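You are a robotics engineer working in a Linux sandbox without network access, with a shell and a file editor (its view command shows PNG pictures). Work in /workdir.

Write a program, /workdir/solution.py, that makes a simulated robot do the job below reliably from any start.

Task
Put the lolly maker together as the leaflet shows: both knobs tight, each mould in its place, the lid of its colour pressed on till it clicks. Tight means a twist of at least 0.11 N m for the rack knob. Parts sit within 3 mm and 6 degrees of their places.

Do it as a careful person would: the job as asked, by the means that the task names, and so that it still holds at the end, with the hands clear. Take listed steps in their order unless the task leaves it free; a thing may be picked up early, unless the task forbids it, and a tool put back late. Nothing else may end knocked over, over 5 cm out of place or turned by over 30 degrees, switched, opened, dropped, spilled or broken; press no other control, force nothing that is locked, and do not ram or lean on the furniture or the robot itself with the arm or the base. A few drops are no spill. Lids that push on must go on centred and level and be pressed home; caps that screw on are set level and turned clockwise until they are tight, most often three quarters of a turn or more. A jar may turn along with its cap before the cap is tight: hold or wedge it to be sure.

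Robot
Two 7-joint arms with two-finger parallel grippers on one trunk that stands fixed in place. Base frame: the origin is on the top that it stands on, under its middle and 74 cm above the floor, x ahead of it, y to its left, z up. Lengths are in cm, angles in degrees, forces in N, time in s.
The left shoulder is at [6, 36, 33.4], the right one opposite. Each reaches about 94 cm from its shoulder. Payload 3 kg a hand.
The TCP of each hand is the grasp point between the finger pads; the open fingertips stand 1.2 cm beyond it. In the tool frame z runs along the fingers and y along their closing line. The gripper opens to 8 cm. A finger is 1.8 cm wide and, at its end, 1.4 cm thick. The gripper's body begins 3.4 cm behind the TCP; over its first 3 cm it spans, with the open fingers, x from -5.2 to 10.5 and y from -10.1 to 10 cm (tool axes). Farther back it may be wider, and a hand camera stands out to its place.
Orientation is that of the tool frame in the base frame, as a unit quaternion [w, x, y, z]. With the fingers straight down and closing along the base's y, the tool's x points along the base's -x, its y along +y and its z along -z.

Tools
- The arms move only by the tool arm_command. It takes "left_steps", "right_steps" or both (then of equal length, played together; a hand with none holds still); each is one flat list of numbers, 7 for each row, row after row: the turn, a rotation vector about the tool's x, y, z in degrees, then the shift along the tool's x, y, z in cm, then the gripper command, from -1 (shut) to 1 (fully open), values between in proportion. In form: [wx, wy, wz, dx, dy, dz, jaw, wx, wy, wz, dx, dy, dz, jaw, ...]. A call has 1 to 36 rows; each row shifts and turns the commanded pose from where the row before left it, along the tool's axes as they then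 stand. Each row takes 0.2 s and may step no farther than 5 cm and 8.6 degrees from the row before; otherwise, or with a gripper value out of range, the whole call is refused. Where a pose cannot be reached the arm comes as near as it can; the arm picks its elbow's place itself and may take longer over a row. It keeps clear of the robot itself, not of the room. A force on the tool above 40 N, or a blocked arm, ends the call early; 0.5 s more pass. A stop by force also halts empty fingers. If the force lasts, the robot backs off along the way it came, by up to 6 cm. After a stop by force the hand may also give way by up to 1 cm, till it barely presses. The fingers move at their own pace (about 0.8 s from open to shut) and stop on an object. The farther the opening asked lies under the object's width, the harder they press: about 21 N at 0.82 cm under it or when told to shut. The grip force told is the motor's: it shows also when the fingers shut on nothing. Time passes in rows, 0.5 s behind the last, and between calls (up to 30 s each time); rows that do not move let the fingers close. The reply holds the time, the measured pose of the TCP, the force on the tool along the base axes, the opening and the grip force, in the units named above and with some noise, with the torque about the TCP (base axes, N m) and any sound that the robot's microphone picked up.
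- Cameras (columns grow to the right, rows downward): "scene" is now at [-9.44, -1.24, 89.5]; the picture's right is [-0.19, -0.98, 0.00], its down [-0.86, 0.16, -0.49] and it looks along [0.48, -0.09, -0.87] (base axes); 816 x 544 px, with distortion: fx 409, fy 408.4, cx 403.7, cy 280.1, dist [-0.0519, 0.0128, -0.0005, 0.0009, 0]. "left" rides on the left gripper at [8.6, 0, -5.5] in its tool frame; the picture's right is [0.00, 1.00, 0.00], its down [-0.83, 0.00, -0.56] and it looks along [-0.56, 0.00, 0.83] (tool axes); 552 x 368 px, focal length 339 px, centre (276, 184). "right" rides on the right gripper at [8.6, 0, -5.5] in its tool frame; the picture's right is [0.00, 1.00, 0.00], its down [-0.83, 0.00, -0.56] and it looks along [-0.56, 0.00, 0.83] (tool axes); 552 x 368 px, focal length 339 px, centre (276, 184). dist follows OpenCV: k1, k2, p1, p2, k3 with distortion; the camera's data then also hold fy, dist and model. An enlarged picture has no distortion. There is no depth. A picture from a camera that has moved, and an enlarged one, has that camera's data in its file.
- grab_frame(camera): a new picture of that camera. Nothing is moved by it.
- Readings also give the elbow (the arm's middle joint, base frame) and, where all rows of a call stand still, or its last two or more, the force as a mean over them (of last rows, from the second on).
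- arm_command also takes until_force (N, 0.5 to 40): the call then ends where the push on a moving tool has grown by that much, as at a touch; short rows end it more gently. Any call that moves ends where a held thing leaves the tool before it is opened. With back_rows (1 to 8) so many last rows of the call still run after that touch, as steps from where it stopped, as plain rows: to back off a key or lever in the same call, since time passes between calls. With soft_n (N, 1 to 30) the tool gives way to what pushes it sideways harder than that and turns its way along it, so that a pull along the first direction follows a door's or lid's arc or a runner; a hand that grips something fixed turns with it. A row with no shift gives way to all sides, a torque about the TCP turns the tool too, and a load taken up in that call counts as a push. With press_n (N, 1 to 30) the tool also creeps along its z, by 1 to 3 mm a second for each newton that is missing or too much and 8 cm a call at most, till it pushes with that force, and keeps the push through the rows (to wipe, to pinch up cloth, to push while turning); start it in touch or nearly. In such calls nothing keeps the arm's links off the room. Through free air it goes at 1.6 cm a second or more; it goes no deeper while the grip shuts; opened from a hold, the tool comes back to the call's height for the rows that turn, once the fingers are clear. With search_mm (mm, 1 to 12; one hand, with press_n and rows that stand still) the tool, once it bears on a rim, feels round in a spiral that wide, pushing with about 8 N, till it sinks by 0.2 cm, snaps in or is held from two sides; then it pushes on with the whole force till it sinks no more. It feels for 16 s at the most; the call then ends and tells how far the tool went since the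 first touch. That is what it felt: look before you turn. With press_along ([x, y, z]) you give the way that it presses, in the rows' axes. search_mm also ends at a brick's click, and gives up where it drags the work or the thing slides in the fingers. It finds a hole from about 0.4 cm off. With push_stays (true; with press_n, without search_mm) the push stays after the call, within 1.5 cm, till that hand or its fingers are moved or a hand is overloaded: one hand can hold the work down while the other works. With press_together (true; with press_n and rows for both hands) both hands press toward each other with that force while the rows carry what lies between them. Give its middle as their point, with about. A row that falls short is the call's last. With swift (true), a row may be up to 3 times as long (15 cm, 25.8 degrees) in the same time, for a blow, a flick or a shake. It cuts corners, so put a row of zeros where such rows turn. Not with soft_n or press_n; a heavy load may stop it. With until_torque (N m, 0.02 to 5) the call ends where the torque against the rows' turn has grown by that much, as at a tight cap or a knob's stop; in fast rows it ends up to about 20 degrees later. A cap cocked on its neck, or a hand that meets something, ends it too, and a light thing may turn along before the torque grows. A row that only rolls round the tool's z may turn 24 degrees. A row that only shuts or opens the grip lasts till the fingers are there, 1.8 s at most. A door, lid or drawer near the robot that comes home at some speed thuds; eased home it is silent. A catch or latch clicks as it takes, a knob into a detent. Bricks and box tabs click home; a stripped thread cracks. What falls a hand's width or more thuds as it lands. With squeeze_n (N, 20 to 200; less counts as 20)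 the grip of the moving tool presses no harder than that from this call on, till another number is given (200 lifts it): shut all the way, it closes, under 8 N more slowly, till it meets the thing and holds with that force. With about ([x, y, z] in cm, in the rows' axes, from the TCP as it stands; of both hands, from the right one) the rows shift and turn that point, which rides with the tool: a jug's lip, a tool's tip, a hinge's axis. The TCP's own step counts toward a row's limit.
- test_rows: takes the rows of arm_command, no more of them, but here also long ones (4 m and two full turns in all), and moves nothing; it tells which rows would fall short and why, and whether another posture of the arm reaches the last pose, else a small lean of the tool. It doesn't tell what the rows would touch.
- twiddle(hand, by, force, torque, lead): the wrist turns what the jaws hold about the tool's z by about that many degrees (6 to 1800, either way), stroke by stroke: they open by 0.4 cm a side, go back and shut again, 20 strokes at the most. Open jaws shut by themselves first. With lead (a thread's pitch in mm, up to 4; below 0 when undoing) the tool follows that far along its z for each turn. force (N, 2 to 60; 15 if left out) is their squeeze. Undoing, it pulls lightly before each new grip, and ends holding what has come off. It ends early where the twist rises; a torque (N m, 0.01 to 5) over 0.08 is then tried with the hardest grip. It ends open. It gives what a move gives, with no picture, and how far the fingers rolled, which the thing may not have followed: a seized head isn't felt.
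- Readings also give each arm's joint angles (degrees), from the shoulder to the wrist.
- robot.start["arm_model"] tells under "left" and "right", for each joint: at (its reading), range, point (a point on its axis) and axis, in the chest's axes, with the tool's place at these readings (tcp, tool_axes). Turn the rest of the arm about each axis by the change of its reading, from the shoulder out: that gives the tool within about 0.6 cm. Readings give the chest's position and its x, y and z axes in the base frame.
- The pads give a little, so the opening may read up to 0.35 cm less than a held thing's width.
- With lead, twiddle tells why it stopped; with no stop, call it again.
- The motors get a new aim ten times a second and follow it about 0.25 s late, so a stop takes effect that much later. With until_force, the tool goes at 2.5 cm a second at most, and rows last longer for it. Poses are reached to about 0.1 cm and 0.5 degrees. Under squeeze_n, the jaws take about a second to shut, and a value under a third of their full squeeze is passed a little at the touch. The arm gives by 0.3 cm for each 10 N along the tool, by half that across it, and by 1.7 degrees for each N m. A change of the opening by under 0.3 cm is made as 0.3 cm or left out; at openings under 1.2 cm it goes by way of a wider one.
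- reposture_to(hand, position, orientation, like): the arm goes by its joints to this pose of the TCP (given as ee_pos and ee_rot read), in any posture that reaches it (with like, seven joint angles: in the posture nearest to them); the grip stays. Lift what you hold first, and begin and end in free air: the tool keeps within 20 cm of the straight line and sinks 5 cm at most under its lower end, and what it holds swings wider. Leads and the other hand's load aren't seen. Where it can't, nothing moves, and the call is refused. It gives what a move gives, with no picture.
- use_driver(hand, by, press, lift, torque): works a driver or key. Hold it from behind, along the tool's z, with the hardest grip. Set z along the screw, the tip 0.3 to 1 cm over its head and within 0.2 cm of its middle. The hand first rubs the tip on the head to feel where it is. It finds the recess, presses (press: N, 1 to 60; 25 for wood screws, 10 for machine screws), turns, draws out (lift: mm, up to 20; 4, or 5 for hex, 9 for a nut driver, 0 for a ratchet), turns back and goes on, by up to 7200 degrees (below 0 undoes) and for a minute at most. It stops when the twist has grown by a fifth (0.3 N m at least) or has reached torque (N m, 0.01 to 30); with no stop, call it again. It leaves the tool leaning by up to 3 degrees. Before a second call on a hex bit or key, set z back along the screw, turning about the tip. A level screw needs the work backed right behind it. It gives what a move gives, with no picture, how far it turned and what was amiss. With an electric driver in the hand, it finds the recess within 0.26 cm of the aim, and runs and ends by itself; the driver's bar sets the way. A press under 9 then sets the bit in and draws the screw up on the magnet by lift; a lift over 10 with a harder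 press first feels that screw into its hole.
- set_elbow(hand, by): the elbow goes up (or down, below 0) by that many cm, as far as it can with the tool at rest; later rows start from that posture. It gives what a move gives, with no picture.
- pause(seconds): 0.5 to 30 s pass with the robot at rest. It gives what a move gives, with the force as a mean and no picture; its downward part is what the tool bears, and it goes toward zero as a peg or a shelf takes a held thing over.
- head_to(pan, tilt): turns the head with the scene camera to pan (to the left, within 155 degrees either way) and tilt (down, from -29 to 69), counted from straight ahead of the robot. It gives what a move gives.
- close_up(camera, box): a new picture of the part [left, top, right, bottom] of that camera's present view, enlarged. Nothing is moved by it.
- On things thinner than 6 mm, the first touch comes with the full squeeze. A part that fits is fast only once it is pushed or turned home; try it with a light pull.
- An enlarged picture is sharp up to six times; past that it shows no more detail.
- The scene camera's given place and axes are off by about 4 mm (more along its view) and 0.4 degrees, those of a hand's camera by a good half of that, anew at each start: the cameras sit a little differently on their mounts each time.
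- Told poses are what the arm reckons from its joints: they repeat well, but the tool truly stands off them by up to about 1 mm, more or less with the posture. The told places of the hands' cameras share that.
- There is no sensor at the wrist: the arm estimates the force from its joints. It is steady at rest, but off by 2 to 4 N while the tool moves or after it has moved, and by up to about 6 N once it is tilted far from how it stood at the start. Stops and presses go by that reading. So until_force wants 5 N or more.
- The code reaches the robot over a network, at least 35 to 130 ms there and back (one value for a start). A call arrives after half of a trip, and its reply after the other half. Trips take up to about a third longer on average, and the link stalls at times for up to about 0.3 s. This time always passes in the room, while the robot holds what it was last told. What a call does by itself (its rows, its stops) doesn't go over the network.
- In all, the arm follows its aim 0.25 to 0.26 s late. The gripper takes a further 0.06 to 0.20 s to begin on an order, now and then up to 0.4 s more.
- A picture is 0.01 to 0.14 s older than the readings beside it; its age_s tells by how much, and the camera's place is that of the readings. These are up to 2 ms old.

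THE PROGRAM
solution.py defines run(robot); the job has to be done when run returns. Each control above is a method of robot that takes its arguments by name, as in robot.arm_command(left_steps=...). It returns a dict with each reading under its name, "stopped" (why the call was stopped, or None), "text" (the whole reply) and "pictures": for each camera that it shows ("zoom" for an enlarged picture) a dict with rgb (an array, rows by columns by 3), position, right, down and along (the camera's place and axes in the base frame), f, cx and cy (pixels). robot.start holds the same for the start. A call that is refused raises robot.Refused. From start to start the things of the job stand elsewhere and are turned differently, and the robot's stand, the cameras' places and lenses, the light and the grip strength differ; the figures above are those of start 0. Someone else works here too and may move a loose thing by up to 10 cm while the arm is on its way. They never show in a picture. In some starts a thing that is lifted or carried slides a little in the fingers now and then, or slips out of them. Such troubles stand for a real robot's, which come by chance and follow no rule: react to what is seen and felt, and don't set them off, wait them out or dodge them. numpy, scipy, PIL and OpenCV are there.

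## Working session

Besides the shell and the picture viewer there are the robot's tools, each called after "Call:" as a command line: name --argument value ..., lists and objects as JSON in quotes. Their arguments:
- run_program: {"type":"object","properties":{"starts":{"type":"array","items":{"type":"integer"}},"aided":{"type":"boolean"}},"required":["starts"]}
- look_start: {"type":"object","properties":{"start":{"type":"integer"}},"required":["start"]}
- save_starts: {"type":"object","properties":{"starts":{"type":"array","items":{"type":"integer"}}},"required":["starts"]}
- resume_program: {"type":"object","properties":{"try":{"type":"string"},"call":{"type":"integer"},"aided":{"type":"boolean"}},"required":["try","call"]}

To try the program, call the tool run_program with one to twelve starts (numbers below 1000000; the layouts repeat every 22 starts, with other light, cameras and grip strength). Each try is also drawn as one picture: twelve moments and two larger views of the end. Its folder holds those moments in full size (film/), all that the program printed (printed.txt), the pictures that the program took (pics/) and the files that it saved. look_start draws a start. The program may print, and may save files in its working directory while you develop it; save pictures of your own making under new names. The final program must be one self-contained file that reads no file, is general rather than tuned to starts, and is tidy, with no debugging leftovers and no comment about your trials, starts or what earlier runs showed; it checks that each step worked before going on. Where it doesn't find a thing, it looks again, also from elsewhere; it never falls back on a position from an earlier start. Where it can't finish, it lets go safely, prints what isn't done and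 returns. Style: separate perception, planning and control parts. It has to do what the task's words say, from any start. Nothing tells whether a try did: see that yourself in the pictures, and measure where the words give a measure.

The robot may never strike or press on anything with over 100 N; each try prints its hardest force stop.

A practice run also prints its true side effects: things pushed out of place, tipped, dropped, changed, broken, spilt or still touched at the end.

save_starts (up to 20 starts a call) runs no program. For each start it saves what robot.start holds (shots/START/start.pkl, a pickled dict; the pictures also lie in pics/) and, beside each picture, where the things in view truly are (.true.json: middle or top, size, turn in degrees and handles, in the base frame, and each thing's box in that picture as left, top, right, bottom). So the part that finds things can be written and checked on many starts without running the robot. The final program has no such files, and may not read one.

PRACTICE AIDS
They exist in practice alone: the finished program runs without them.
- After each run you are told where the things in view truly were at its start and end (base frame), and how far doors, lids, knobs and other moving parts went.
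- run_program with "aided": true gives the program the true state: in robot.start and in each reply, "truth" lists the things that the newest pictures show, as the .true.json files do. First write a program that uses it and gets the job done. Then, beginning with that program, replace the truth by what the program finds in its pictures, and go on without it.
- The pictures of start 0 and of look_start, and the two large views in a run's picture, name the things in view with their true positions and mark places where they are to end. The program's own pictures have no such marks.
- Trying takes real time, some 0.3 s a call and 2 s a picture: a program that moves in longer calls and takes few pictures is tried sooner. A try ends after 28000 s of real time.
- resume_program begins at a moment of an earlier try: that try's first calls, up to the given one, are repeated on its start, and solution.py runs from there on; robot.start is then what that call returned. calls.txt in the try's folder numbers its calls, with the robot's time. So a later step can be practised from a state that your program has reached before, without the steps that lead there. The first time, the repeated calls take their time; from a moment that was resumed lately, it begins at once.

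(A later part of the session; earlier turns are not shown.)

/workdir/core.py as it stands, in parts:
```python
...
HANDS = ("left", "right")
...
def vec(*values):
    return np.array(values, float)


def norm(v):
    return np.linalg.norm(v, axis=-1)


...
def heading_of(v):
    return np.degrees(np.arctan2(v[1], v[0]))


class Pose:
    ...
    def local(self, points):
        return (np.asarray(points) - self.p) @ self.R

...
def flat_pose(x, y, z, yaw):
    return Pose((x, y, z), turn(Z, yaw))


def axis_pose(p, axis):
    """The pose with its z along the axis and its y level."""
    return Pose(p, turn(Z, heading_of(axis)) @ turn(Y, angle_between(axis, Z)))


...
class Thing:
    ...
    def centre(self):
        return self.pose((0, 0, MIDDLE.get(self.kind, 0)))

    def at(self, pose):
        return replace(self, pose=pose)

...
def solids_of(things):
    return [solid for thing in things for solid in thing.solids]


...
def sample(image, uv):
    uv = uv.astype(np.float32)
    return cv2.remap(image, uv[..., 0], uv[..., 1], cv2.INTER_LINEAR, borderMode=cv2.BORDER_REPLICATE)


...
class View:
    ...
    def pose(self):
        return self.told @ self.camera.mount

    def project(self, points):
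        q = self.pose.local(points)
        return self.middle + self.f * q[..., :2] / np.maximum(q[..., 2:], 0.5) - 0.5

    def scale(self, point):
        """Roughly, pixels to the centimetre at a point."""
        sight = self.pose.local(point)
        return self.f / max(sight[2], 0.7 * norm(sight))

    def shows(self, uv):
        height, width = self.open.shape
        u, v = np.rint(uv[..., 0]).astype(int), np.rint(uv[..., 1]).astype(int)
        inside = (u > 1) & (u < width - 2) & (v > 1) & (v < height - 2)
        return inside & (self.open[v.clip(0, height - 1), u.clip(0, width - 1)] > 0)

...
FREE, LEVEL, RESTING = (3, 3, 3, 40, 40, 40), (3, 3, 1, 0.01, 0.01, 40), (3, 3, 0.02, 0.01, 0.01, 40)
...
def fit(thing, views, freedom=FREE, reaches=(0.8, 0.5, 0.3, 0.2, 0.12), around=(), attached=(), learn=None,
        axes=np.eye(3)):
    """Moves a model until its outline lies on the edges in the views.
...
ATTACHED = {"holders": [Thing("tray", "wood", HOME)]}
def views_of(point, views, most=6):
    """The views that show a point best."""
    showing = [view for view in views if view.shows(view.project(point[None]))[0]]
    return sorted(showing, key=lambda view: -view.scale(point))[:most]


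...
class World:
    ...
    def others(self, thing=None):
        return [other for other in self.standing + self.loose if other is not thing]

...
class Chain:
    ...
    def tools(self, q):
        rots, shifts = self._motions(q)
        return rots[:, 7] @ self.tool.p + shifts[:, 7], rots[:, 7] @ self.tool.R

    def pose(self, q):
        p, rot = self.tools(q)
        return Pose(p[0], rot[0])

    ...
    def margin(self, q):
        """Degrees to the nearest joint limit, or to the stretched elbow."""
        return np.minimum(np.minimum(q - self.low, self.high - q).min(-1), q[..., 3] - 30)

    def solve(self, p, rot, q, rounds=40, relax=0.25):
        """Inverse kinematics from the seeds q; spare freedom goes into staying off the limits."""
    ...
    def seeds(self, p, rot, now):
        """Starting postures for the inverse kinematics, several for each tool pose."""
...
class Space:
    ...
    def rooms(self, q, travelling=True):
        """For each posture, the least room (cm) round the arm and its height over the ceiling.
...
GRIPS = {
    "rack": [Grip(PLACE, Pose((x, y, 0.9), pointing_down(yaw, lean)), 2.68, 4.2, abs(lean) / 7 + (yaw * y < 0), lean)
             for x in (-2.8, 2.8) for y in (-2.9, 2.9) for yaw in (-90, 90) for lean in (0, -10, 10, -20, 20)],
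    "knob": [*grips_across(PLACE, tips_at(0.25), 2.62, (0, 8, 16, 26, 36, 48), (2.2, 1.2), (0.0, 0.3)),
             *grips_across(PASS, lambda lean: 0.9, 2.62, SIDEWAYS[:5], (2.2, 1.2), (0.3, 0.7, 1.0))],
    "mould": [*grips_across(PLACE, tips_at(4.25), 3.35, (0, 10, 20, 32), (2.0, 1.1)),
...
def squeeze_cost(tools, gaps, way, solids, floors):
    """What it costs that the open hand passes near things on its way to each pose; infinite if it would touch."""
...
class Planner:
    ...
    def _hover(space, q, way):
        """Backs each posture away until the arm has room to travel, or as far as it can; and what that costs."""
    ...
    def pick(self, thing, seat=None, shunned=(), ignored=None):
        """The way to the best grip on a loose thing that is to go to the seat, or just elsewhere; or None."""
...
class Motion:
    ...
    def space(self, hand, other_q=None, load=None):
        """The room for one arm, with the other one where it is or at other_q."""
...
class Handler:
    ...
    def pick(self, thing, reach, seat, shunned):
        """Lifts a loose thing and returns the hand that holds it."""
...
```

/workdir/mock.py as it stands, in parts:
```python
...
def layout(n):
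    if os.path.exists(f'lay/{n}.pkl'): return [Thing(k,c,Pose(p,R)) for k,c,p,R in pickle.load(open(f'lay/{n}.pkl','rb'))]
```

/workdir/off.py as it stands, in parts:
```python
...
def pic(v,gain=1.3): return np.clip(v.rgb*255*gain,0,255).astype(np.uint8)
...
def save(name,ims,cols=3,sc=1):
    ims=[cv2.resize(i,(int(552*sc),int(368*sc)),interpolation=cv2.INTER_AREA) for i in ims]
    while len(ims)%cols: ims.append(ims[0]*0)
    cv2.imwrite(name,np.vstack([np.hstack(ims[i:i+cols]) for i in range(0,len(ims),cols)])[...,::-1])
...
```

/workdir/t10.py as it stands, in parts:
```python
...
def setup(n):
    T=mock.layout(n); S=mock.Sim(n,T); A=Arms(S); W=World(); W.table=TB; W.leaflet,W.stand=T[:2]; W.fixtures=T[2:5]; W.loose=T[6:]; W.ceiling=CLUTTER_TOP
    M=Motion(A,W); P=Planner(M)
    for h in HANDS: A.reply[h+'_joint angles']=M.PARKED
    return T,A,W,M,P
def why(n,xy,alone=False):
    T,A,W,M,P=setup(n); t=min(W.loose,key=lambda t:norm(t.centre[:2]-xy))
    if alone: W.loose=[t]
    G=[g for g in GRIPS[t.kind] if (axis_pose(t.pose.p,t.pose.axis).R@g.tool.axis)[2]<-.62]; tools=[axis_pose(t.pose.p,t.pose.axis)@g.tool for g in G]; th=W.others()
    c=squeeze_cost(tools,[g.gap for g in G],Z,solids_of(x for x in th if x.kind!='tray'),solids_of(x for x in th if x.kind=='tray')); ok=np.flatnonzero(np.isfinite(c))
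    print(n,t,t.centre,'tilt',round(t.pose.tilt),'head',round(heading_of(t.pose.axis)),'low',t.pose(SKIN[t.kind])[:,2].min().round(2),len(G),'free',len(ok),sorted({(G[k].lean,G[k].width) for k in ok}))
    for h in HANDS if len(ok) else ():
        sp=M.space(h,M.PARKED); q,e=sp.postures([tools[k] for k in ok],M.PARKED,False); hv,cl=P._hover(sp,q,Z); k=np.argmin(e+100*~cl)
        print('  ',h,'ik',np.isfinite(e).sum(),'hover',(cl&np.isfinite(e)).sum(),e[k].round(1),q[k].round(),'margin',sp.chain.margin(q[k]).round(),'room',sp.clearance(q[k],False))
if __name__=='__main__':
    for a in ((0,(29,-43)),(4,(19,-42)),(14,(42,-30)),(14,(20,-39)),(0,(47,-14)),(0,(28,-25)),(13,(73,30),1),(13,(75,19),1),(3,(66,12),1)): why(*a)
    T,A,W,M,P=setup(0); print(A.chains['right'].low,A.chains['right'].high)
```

```bash
cd /workdir && cat > _e.py <<'E'
from shape import *
import mock
def crop(v,p,w):
    c=v.project(vec(*p)); s=v.scale(vec(*p))*w/2
    M=np.array([[2*s/368,0,c[0]-s*1.5],[0,2*s/368,c[1]-s]])
    return cv2.warpAffine(pic(v,1.5),M,(552,368),flags=cv2.INTER_CUBIC|cv2.WARP_INVERSE_MAP)
L=mock.layout(13); print([(str(t),t.centre.round(1).tolist(),round(t.pose.tilt)) for t in L if t.kind=='lid' and t.pose.tilt>5])
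V=at('runs/021_start13',0,400,['survey']); ims=[]
for t in L:
    if t.kind=='lid' and t.pose.tilt>5: ims+=[crop(v,t.centre,16) for v in views_of(t.centre,V,3)]
save('v/a.png',ims,3,.7)
E
python _e.py
```

```text
[('red lid', [74.7, 18.8, 2.5], 69), ('yellow lid', [80.0, 18.4, 3.1], 115), ('green lid', [72.7, 29.9, 3.1], 115), ('green lid', [63.4, 15.3, 5.4], 8)]
```

View /workdir/v/a.png

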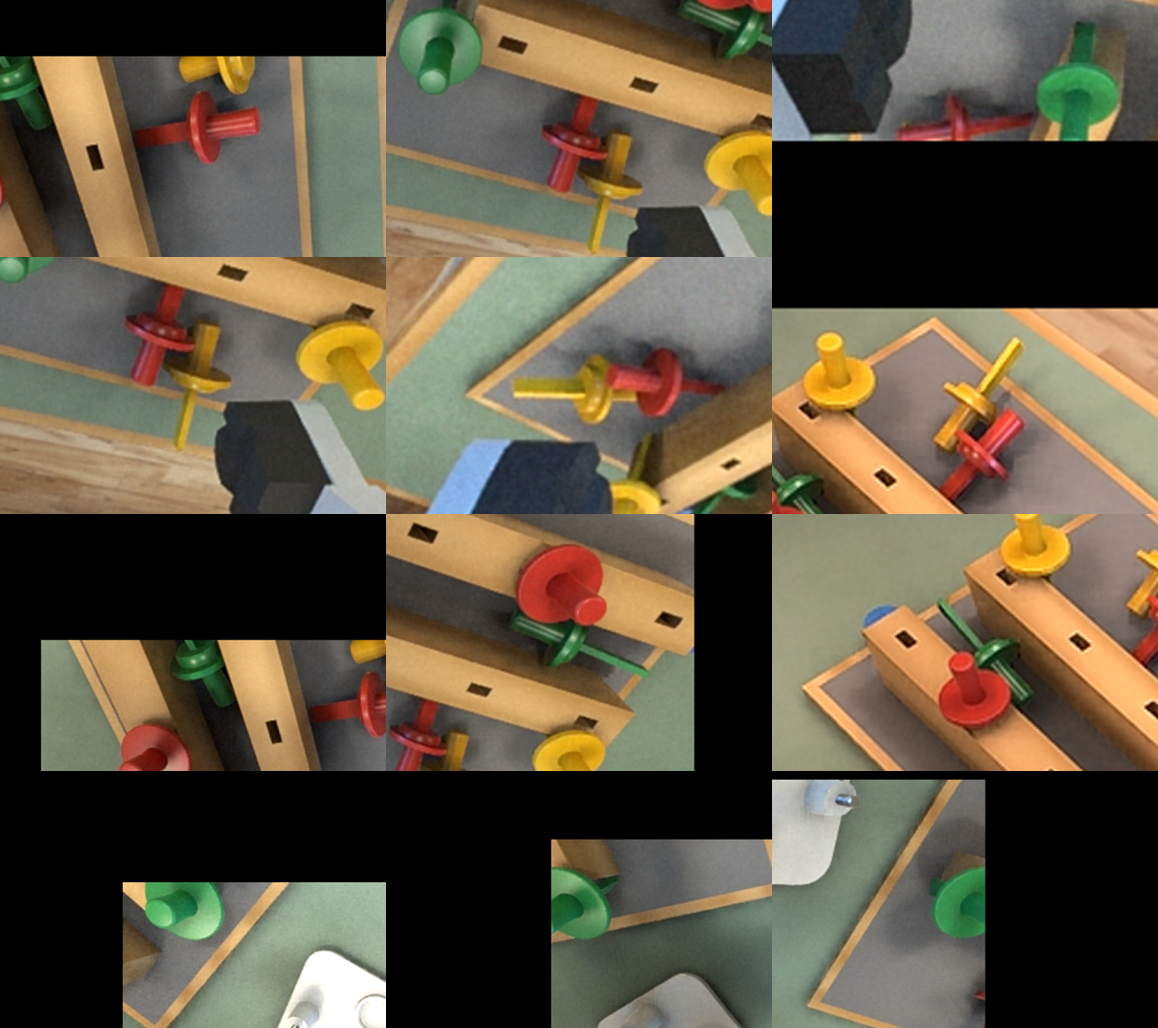

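```bash
cd /workdir && python - <<'E'
s=open('t10.py').read(); s=s[:s.index('def why')]+'''def why(n,xy,alone=False):
    T,A,W,M,P=setup(n); t=min(W.loose,key=lambda t:norm(t.centre[:2]-xy))
    if alone: W.loose=[t]
    F=axis_pose(t.pose.p,t.pose.axis); G=[g for g in GRIPS[t.kind] if (F.R@g.tool.axis)[2]<-.62]; tools=[F@g.tool for g in G]; th=W.others()
    c=squeeze_cost(tools,[g.gap for g in G],Z,solids_of(x for x in th if x.kind!='tray'),solids_of(x for x in th if x.kind=='tray')); ok=np.flatnonzero(np.isfinite(c))
    print(n,t,t.centre,'tilt',round(t.pose.tilt),'head',round(heading_of(t.pose.axis)),len(G),'free',len(ok),sorted({(G[k].lean,G[k].width) for k in ok}))
    for h in HANDS if len(ok) else ():
        sp=M.space(h,M.PARKED); p,r=np.array([tools[k].p for k in ok]),np.array([tools[k].R for k in ok]); sd=sp.chain.seeds(p,r,M.PARKED); i=np.repeat(np.arange(len(ok)),sd.shape[1])
        q,s=sp.chain.solve(p[i],r[i],sd.reshape(-1,7)); q,i=q[s],i[s]
        if len(q):
            room,mar=sp.rooms(q,False)[0],sp.chain.margin(q); k=np.argmax(np.minimum(room*2,mar)); print('  ',h,'ik',len(q),'best',G[ok[i[k]]].lean,q[k].round(),'room',room[k].round(1),'margin',mar[k].round(1),'hover',P._hover(sp,q[k:k+1],Z)[1])
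    r=P.pick(t); print('   pick',r and (r.hand,r.grip.use,r.grip.lean,r.grip.width,round(r.cost,1),r.way.round(1),r.q.round()))
'''
open('t10.py','w').write(s)
E
cat > _e.py <<'E'
from t10 import *
from shape import *
why(11,(18.5,-38.7),1); why(13,(72.7,29.9),1); why(13,(74.7,18.8),1); why(13,(74.7,18.8)); 
print(setup(0)[1].chains['right'].low,setup(0)[1].chains['right'].high)
for r,p in (('runs/022_start1',(71.37,22.64,0,45)),('runs/022_start5',(71.37,22.64,0,45)),('runs/021_start13',(71.44,22.98,0,41.15))):
    V=views_of(vec(*p[:3]),[v for v in at(r,75,260,['survey']) if v.camera.name!='scene'],5); h=Thing('holders','wood',flat_pose(*p)); h=fit(h,V,RESTING,attached=ATTACHED['holders']).thing
    rows=[]
    for v in V:   # top-face edges by brightness/colour change
        for y in (0,7.5):
            for s in (-1,1):
                xs=np.linspace(-9,9,30); dy=np.linspace(1.1,2.1,41); P=h.pose(np.array([[(x,y+s*d,5.5) for d in dy] for x in xs])); uv=v.project(P)
                if v.shows(uv).mean()>.8: g=np.median(norm(np.diff(sample(v.rgb,uv),axis=1)),0); rows.append((y,s,round(dy[g.argmax()]+.012,2),round(float(s*(h.pose.local(v.pose.p)[1]-y)/(v.pose.p[2]-5.5)),1)))
    print(sorted(rows))
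E
python _e.py | cut -c1-420
```

```text
11 green mould [ 18.5 -38.7   1.5] tilt 86 head -175 494 free 46 [(-85, 3.1), (-72, 3.1), (-58, 3.1), (-58, 3.35), (-45, 3.1), (-45, 3.35), (0.0, 6.6), (58, 3.1), (58, 3.35), (72, 3.1), (85, 3.1), (130, 2.8)]
   left ik 198 best 130 [60. 84. 25. 36. 17. 77. 66.] room 0.2 margin 6.0 hover [1.62]
   right ik 34 best 130 [ 54.  25. -43. 167.  26.  44. -25.] room 4.7 margin 7.3 hover [1.74]
   pick ('right', 'pass', 130, 2.8, np.float64(16.8), array([0., 0., 1.]), array([ 48., -29., -61., 170., -28.,  76.,  16.]))
13 green lid [72.7 29.9  3.1] tilt 115 head 20 950 free 0 []
   pick None
13 red lid [74.7 18.8  2.5] tilt 69 head -50 722 free 114 [(-90, 1.45), (-85, 4.2), (-75, 1.45), (-60, 1.45), (-45, 1.45), (-32, 1.45), (-20, 1.45), (32, 1.45), (45, 1.45), (60, 1.45), (75, 1.45), (90, 1.45)]
   left ik 404 best -90 [ -1.  52.  17.  94.   1.  20. -43.] room 7.2 margin 47.4 hover [0.13]
   right ik 11 best -75 [38. 83. -4. 36.  2. 32. 78.] room 6.5 margin 5.7 hover [0.34]
   pick ('left', 'pass', -85, 4.2, np.float64(13.9), array([0., 0., 1.]), array([ -2.,  38.,  17.,  99.,  -1.,  31., -39.]))
13 red lid [74.7 18.8  2.5] tilt 69 head -50 722 free 0 []
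   pick None
[-164.  -99. -164.    6. -164.  -33. -209.] [164.  99. 164. 174. 164. 179. 119.]
[(0, -1, np.float64(1.64), -0.6), (7.5, -1, np.float64(1.71), -1.3), (7.5, 1, np.float64(1.49), 1.3), (7.5, 1, np.float64(1.56), 0.2), (7.5, 1, np.float64(1.59), 0.2)]
[(0, -1, np.float64(1.54), 0.6), (0, -1, np.float64(1.59), -0.1), (0, -1, np.float64(1.61), -0.5), (0, -1, np.float64(1.61), 0.1), (0, -1, np.float64(1.66), -0.7), (0, 1, np.float64(1.54), 0.7), (0, 1, np.float64(1.56), 0.5), (0, 1, np.float64(1.61), -0.1), (0, 1, np.float64(1.64), -0.6), (0, 1, np.float64(1.69), 0.1), (7.5, -1, np.float64(1.56), 0.4), (7.5, -1, np.float64(1.59), -0.2), (7.5, -1, np.float64(1.61), -0
[(0, -1, np.float64(1.39), 1.0), (0, -1, np.float64(1.66), -0.5), (0, 1, np.float64(1.54), 0.5), (0, 1, np.float64(1.89), -1.0), (7.5, -1, np.float64(1.34), 1.3), (7.5, -1, np.float64(1.54), 0.6), (7.5, -1, np.float64(1.64), -0.2), (7.5, 1, np.float64(1.54), 0.2), (7.5, 1, np.float64(1.61), -0.6), (7.5, 1, np.float64(1.84), -1.3)]
```

```bash
cd /workdir && ls && wc -l src/*
```

```text
_e.py
build.py
colstat.py
core.py
d0.py
d1.py
d2.py
d3.py
d4.py
devhead.py
devtail.py
e1.py
e2.py
ed.py
elib.py
lay
lg.sh
lib0.py
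m1.py
meas.py
mk
mock.py
mont.py
mt.py
o1.txt
o2.txt
off.py
pics
runs
shape.py
shots
solution.py
src
start0
t1.py
t10.py
t2.py
t3.py
t4.py
t5.py
t6.py
t7.py
t8.py
t9.py
v
   214 src/00_base.py
    65 src/05_things.py
   298 src/10_views.py
   336 src/12_search.py
    36 src/15_world.py
   249 src/20_kin.py
   233 src/25_grips.py
   108 src/30_control.py
    48 src/32_motion.py
    41 src/35_eyes.py
   283 src/40_scout.py
   290 src/45_handler.py
   167 src/50_job.py
  2368 total
```

```bash
cd /workdir && cat src/00_base.py src/05_things.py
```

```text
"""Puts the lolly maker together: rack, two knobs, six moulds, six lids.

Lengths are in cm, angles in degrees and forces in N, in the robot's base frame.
The file has five parts: geometry, perception, planning, control and the job.
"""
import itertools
from dataclasses import dataclass, field, replace
from functools import cached_property

import cv2
import numpy as np
from scipy import ndimage
from scipy.linalg import block_diag
from scipy.spatial.transform import Rotation

# ======================================================================
# Geometry
# ======================================================================

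X, Y, Z = np.eye(3)
HANDS = ("left", "right")


class Trouble(Exception):
    """A step did not work; the caller may look again and retry."""


def vec(*values):
    return np.array(values, float)


def norm(v):
    return np.linalg.norm(v, axis=-1)


def unit(v):
    return v / np.maximum(norm(v), 1e-9)[..., None]


def turn(axis, degrees):
    return Rotation.from_rotvec(np.multiply(axis, degrees), degrees=True).as_matrix()


def rotvec(rot):
    return Rotation.from_matrix(rot).as_rotvec(degrees=True)


def angle_between(a, b):
    return np.degrees(np.arccos(np.clip(np.sum(unit(a) * unit(b), -1), -1, 1)))


def swing(a, b):
    """The shortest rotation that takes direction a to direction b."""
    return turn(unit(np.cross(a, b) + 1e-9 * X), angle_between(a, b))


def direction(heading, tilt=90.0):
    """The unit vector that leans from the vertical by tilt, toward heading."""
    return turn(Z, heading) @ turn(Y, tilt) @ Z


def heading_of(v):
    return np.degrees(np.arctan2(v[1], v[0]))


class Pose:
    """A rigid placement: position p and rotation matrix R."""

    def __init__(self, p=(0, 0, 0), R=np.eye(3)):
        self.p, self.R = np.array(p, float), np.array(R, float)

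    def __matmul__(self, other):
        return Pose(self.p + self.R @ other.p, self.R @ other.R)

    def __call__(self, points):
        return np.asarray(points) @ self.R.T + self.p

    def local(self, points):
        return (np.asarray(points) - self.p) @ self.R

    def inverse(self):
        return Pose(-self.R.T @ self.p, self.R.T)

    def shifted(self, by):
        return Pose(self.p + by, self.R)

    @property
    def axis(self):
        return self.R[:, 2]

    @property
    def yaw(self):
        return heading_of(self.R[:, 0])

    @property
    def tilt(self):
        return angle_between(self.axis, Z)


def flat_pose(x, y, z, yaw):
    return Pose((x, y, z), turn(Z, yaw))


def axis_pose(p, axis):
    """The pose with its z along the axis and its y level."""
    return Pose(p, turn(Z, heading_of(axis)) @ turn(Y, angle_between(axis, Z)))


def pointing_down(yaw, pitch=0.0):
    """Tool rotation with the fingers down and the hand's camera looking toward yaw."""
    return turn(Z, yaw) @ np.diag([-1.0, 1.0, -1.0]) @ turn(Y, pitch)


class Solid:
    @cached_property
    def bounds(self):
        corners = self.corners()
        return corners.min(0), corners.max(0)


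class Box(Solid):
    def __init__(self, pose, half):
        self.pose, self.half = pose, np.array(half, float)
        self.reach = norm(self.half)

    def moved(self, by):
        return Box(by @ self.pose, self.half)

    def distance(self, points):
        over = np.abs(self.pose.local(points)) - self.half
        return norm(np.maximum(over, 0)) + np.minimum(over.max(-1), 0)

    def corners(self):
        return self.pose(np.array(list(itertools.product((-1, 1), repeat=3))) * self.half)

    def surface(self, spacing):
        ticks = [np.linspace(-h, h, int(np.ceil(2 * h / spacing)) + 1) for h in self.half]
        grid = np.stack(np.meshgrid(*ticks), -1).reshape(-1, 3)
        return self.pose(grid[(np.abs(grid) > self.half - 1e-6).any(1)])


class Cone(Solid):
    """A truncated cone along its pose's z, from (z0, r0) to (z1, r1)."""

    def __init__(self, pose, z0, r0, z1, r1):
        self.pose, self.ends = pose, (z0, r0, z1, r1)
        self.reach = np.hypot(max(abs(z0), abs(z1)), max(r0, r1))

    def moved(self, by):
        return Cone(by @ self.pose, *self.ends)

    def distance(self, points):
        z0, r0, z1, r1 = self.ends
        q = self.pose.local(points)
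        side = norm(q[..., :2]) - np.interp(q[..., 2], (z0, z1), (r0, r1))
        end = np.maximum(z0 - q[..., 2], q[..., 2] - z1)
        return np.hypot(np.maximum(side, 0), np.maximum(end, 0)) + np.minimum(np.maximum(side, end), 0)

    def corners(self, count=24):
        z0, r0, z1, r1 = self.ends
        return self.pose(np.vstack([circle(r0, z0, count), circle(r1, z1, count)]))

    def surface(self, spacing):
        z0, r0, z1, r1 = self.ends
        rings = np.linspace((r0, z0), (r1, z1), int((z1 - z0) / spacing) + 2)
        return self.pose(np.vstack([circle(r, z, int(7 * r / spacing) + 4) for r, z in rings]))


def circle(radius, z, count, centre=(0, 0)):
    a = np.arange(count) * 2 * np.pi / count
    return np.stack([centre[0] + radius * np.cos(a), centre[1] + radius * np.sin(a), np.full(count, z)], 1)


def box_between(low, high):
    low, high = vec(*low), vec(*high)
    return Box(Pose((low + high) / 2), np.abs(high - low) / 2)


def distance_to(solids, points, limit=12.0):
    """Signed distance from each point to the nearest of the solids, up to the limit."""
    flat = np.reshape(points, (-1, 3))
    best, low, high = np.full(len(flat), float(limit)), flat.min(0), flat.max(0)
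    x, y, z = flat.T.copy()
    for solid in solids:
        start, end = solid.bounds[0] - limit, solid.bounds[1] + limit
        if (start < high).all() and (end > low).all():
            near = np.flatnonzero((z < end[2]) & (x > start[0]) & (x < end[0]) & (y > start[1]) & (y < end[1]))
            best[near] = np.minimum(best[near], solid.distance(flat[near]))
    return best.reshape(np.shape(points)[:-1])


# The gripper, in its tool frame.
CAMERA_AT = vec(8.6, 0, -5.5)
CAMERA_PITCH = 34.16
FINGERTIP = 1.2
EMPTY = 0.12    # an opening under this holds nothing
HAND_BODY = [
    box_between((-2.0, -10.1, -3.4), (2.0, 10.1, -12.0)),
    box_between((-5.2, -1.5, -4.5), (-2.0, 1.5, -8.1)),
    Box(Pose((8.9, 0, -6.75), turn(Y, -CAMERA_PITCH)), (1.2, 1.5, 1.2)),
    Box(Pose((5.1, 0, -8.4), turn(Y, -22)), (3.0, 0.5, 0.5)),
]


def finger_boxes(gap):
    return [box_between((-x, side * (gap / 2 + inner), z0), (x, side * (gap / 2 + outer), z1))
            for side in (-1, 1)
            for x, inner, outer, z0, z1 in ((0.9, 0.0, 1.45, FINGERTIP, -0.6),
                                            (1.0, 0.8, 1.95, -0.75, -1.5),
                                            (1.05, 1.1, 2.55, -1.7, -3.4))]


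def hand_boxes(tool, gap, body=True):
    return [box.moved(tool) for box in finger_boxes(gap) + HAND_BODY * body]


# The things of the job, each in its own frame.
HOME = Pose()
COLOURS = ("red", "yellow", "green")
PLATE_TOP, POST_TOP, STUD_TOP, RACK_THICK = 0.8, 4.0, 6.0, 0.8
RACK_TOP = POST_TOP + RACK_THICK
STUDS = [(-10.8, 0.0), (10.8, 0.0)]
SEATS = [(x, y) for y in (2.9, -2.9) for x in (-5.6, 0.0, 5.6)]
BORE = 1.66
MOULD_HEIGHT, KNOB_HEIGHT, KNOB_CHAMFER, HANDLE_TOP, STICK_END = 6.6, 1.5, 0.3, 3.4, -4.8
TRAY_TOP, TRAY_HALF, TRAY_RIM, HOLDER_TOP = 0.8, vec(13.5, 13.0), 0.8, 5.6
CLUTTER_TOP = HOLDER_TOP + HANDLE_TOP + 0.8
LEAFLET_SIZE, LEAFLET_LEAN = (42.0, 29.7), 30.0
LEAFLET_FACE = Pose((0, 0, 0.5), turn(X, 90 - LEAFLET_LEAN))


def upright_at(x, y):
    return Pose((x, y, 0))


SOLIDS = {
    "mould": [Cone(HOME, 0, 1.3, MOULD_HEIGHT, 1.75)],
    "lid": [Cone(HOME, 0.4, 0.73, HANDLE_TOP, 0.73), Cone(HOME, 0, 2.1, 0.4, 2.1), Cone(HOME, -0.6, 1.42, 0, 1.52),
            box_between((-0.5, -0.2, STICK_END), (0.5, 0.2, -0.6))],
    "knob": [Cone(HOME, KNOB_CHAMFER, 1.31, KNOB_HEIGHT, 1.31), Cone(HOME, 0, 0.75, KNOB_CHAMFER, 1.31)],
    "rack": [box_between((-8.4, -5.4, 0), (8.4, 5.4, RACK_THICK)), box_between((-10.8, -1.2, 0), (10.8, 1.2, RACK_THICK)),
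             *(Cone(upright_at(*at), 0, 1.34, RACK_THICK, 1.34) for at in STUDS)],
    "stand": [box_between((-12.5, -5.8, 0), (12.5, 5.8, PLATE_TOP)),
              *(Cone(upright_at(*at), PLATE_TOP, 1.1, POST_TOP, 0.9) for at in STUDS),
              *(Cone(upright_at(*at), POST_TOP, 0.3, STUD_TOP, 0.3) for at in STUDS)],
    "tray": [box_between((*-TRAY_HALF, 0), (*TRAY_HALF, TRAY_TOP))],
    "holders": [box_between((-10.0, y - 1.7, TRAY_TOP), (10.0, y + 1.7, HOLDER_TOP)) for y in (0.0, 7.5)],
    "leaflet": [box_between((-21.0, 0, -0.4), (21.0, 29.7, 0)).moved(LEAFLET_FACE),
                box_between((-21.0, 0, 0), (21.0, 18.8, 0.5)), box_between((-15.0, 8.0, 0), (15.0, 17.0, 14.0))],
}
SKIN = {kind: np.vstack([solid.surface(0.6) for solid in SOLIDS[kind]]) for kind in ("mould", "lid", "knob", "rack")}
MIDDLE = {"mould": MOULD_HEIGHT / 2, "lid": -0.7, "knob": KNOB_HEIGHT / 2}


@dataclass(eq=False)
class Thing:
    kind: str
    colour: str
    pose: Pose
    views: tuple = ()    # the views in which it was found
    fast: bool = False    # screwed tight, or clicked on

    @property
    def solids(self):
        return [solid.moved(self.pose) for solid in SOLIDS[self.kind]]

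    @property
    def centre(self):
        return self.pose((0, 0, MIDDLE.get(self.kind, 0)))

    def at(self, pose):
        return replace(self, pose=pose)

    def __str__(self):
        return f"{self.colour} {self.kind}" if self.colour in COLOURS else self.kind


def solids_of(things):
    return [solid for thing in things for solid in thing.solids]
```

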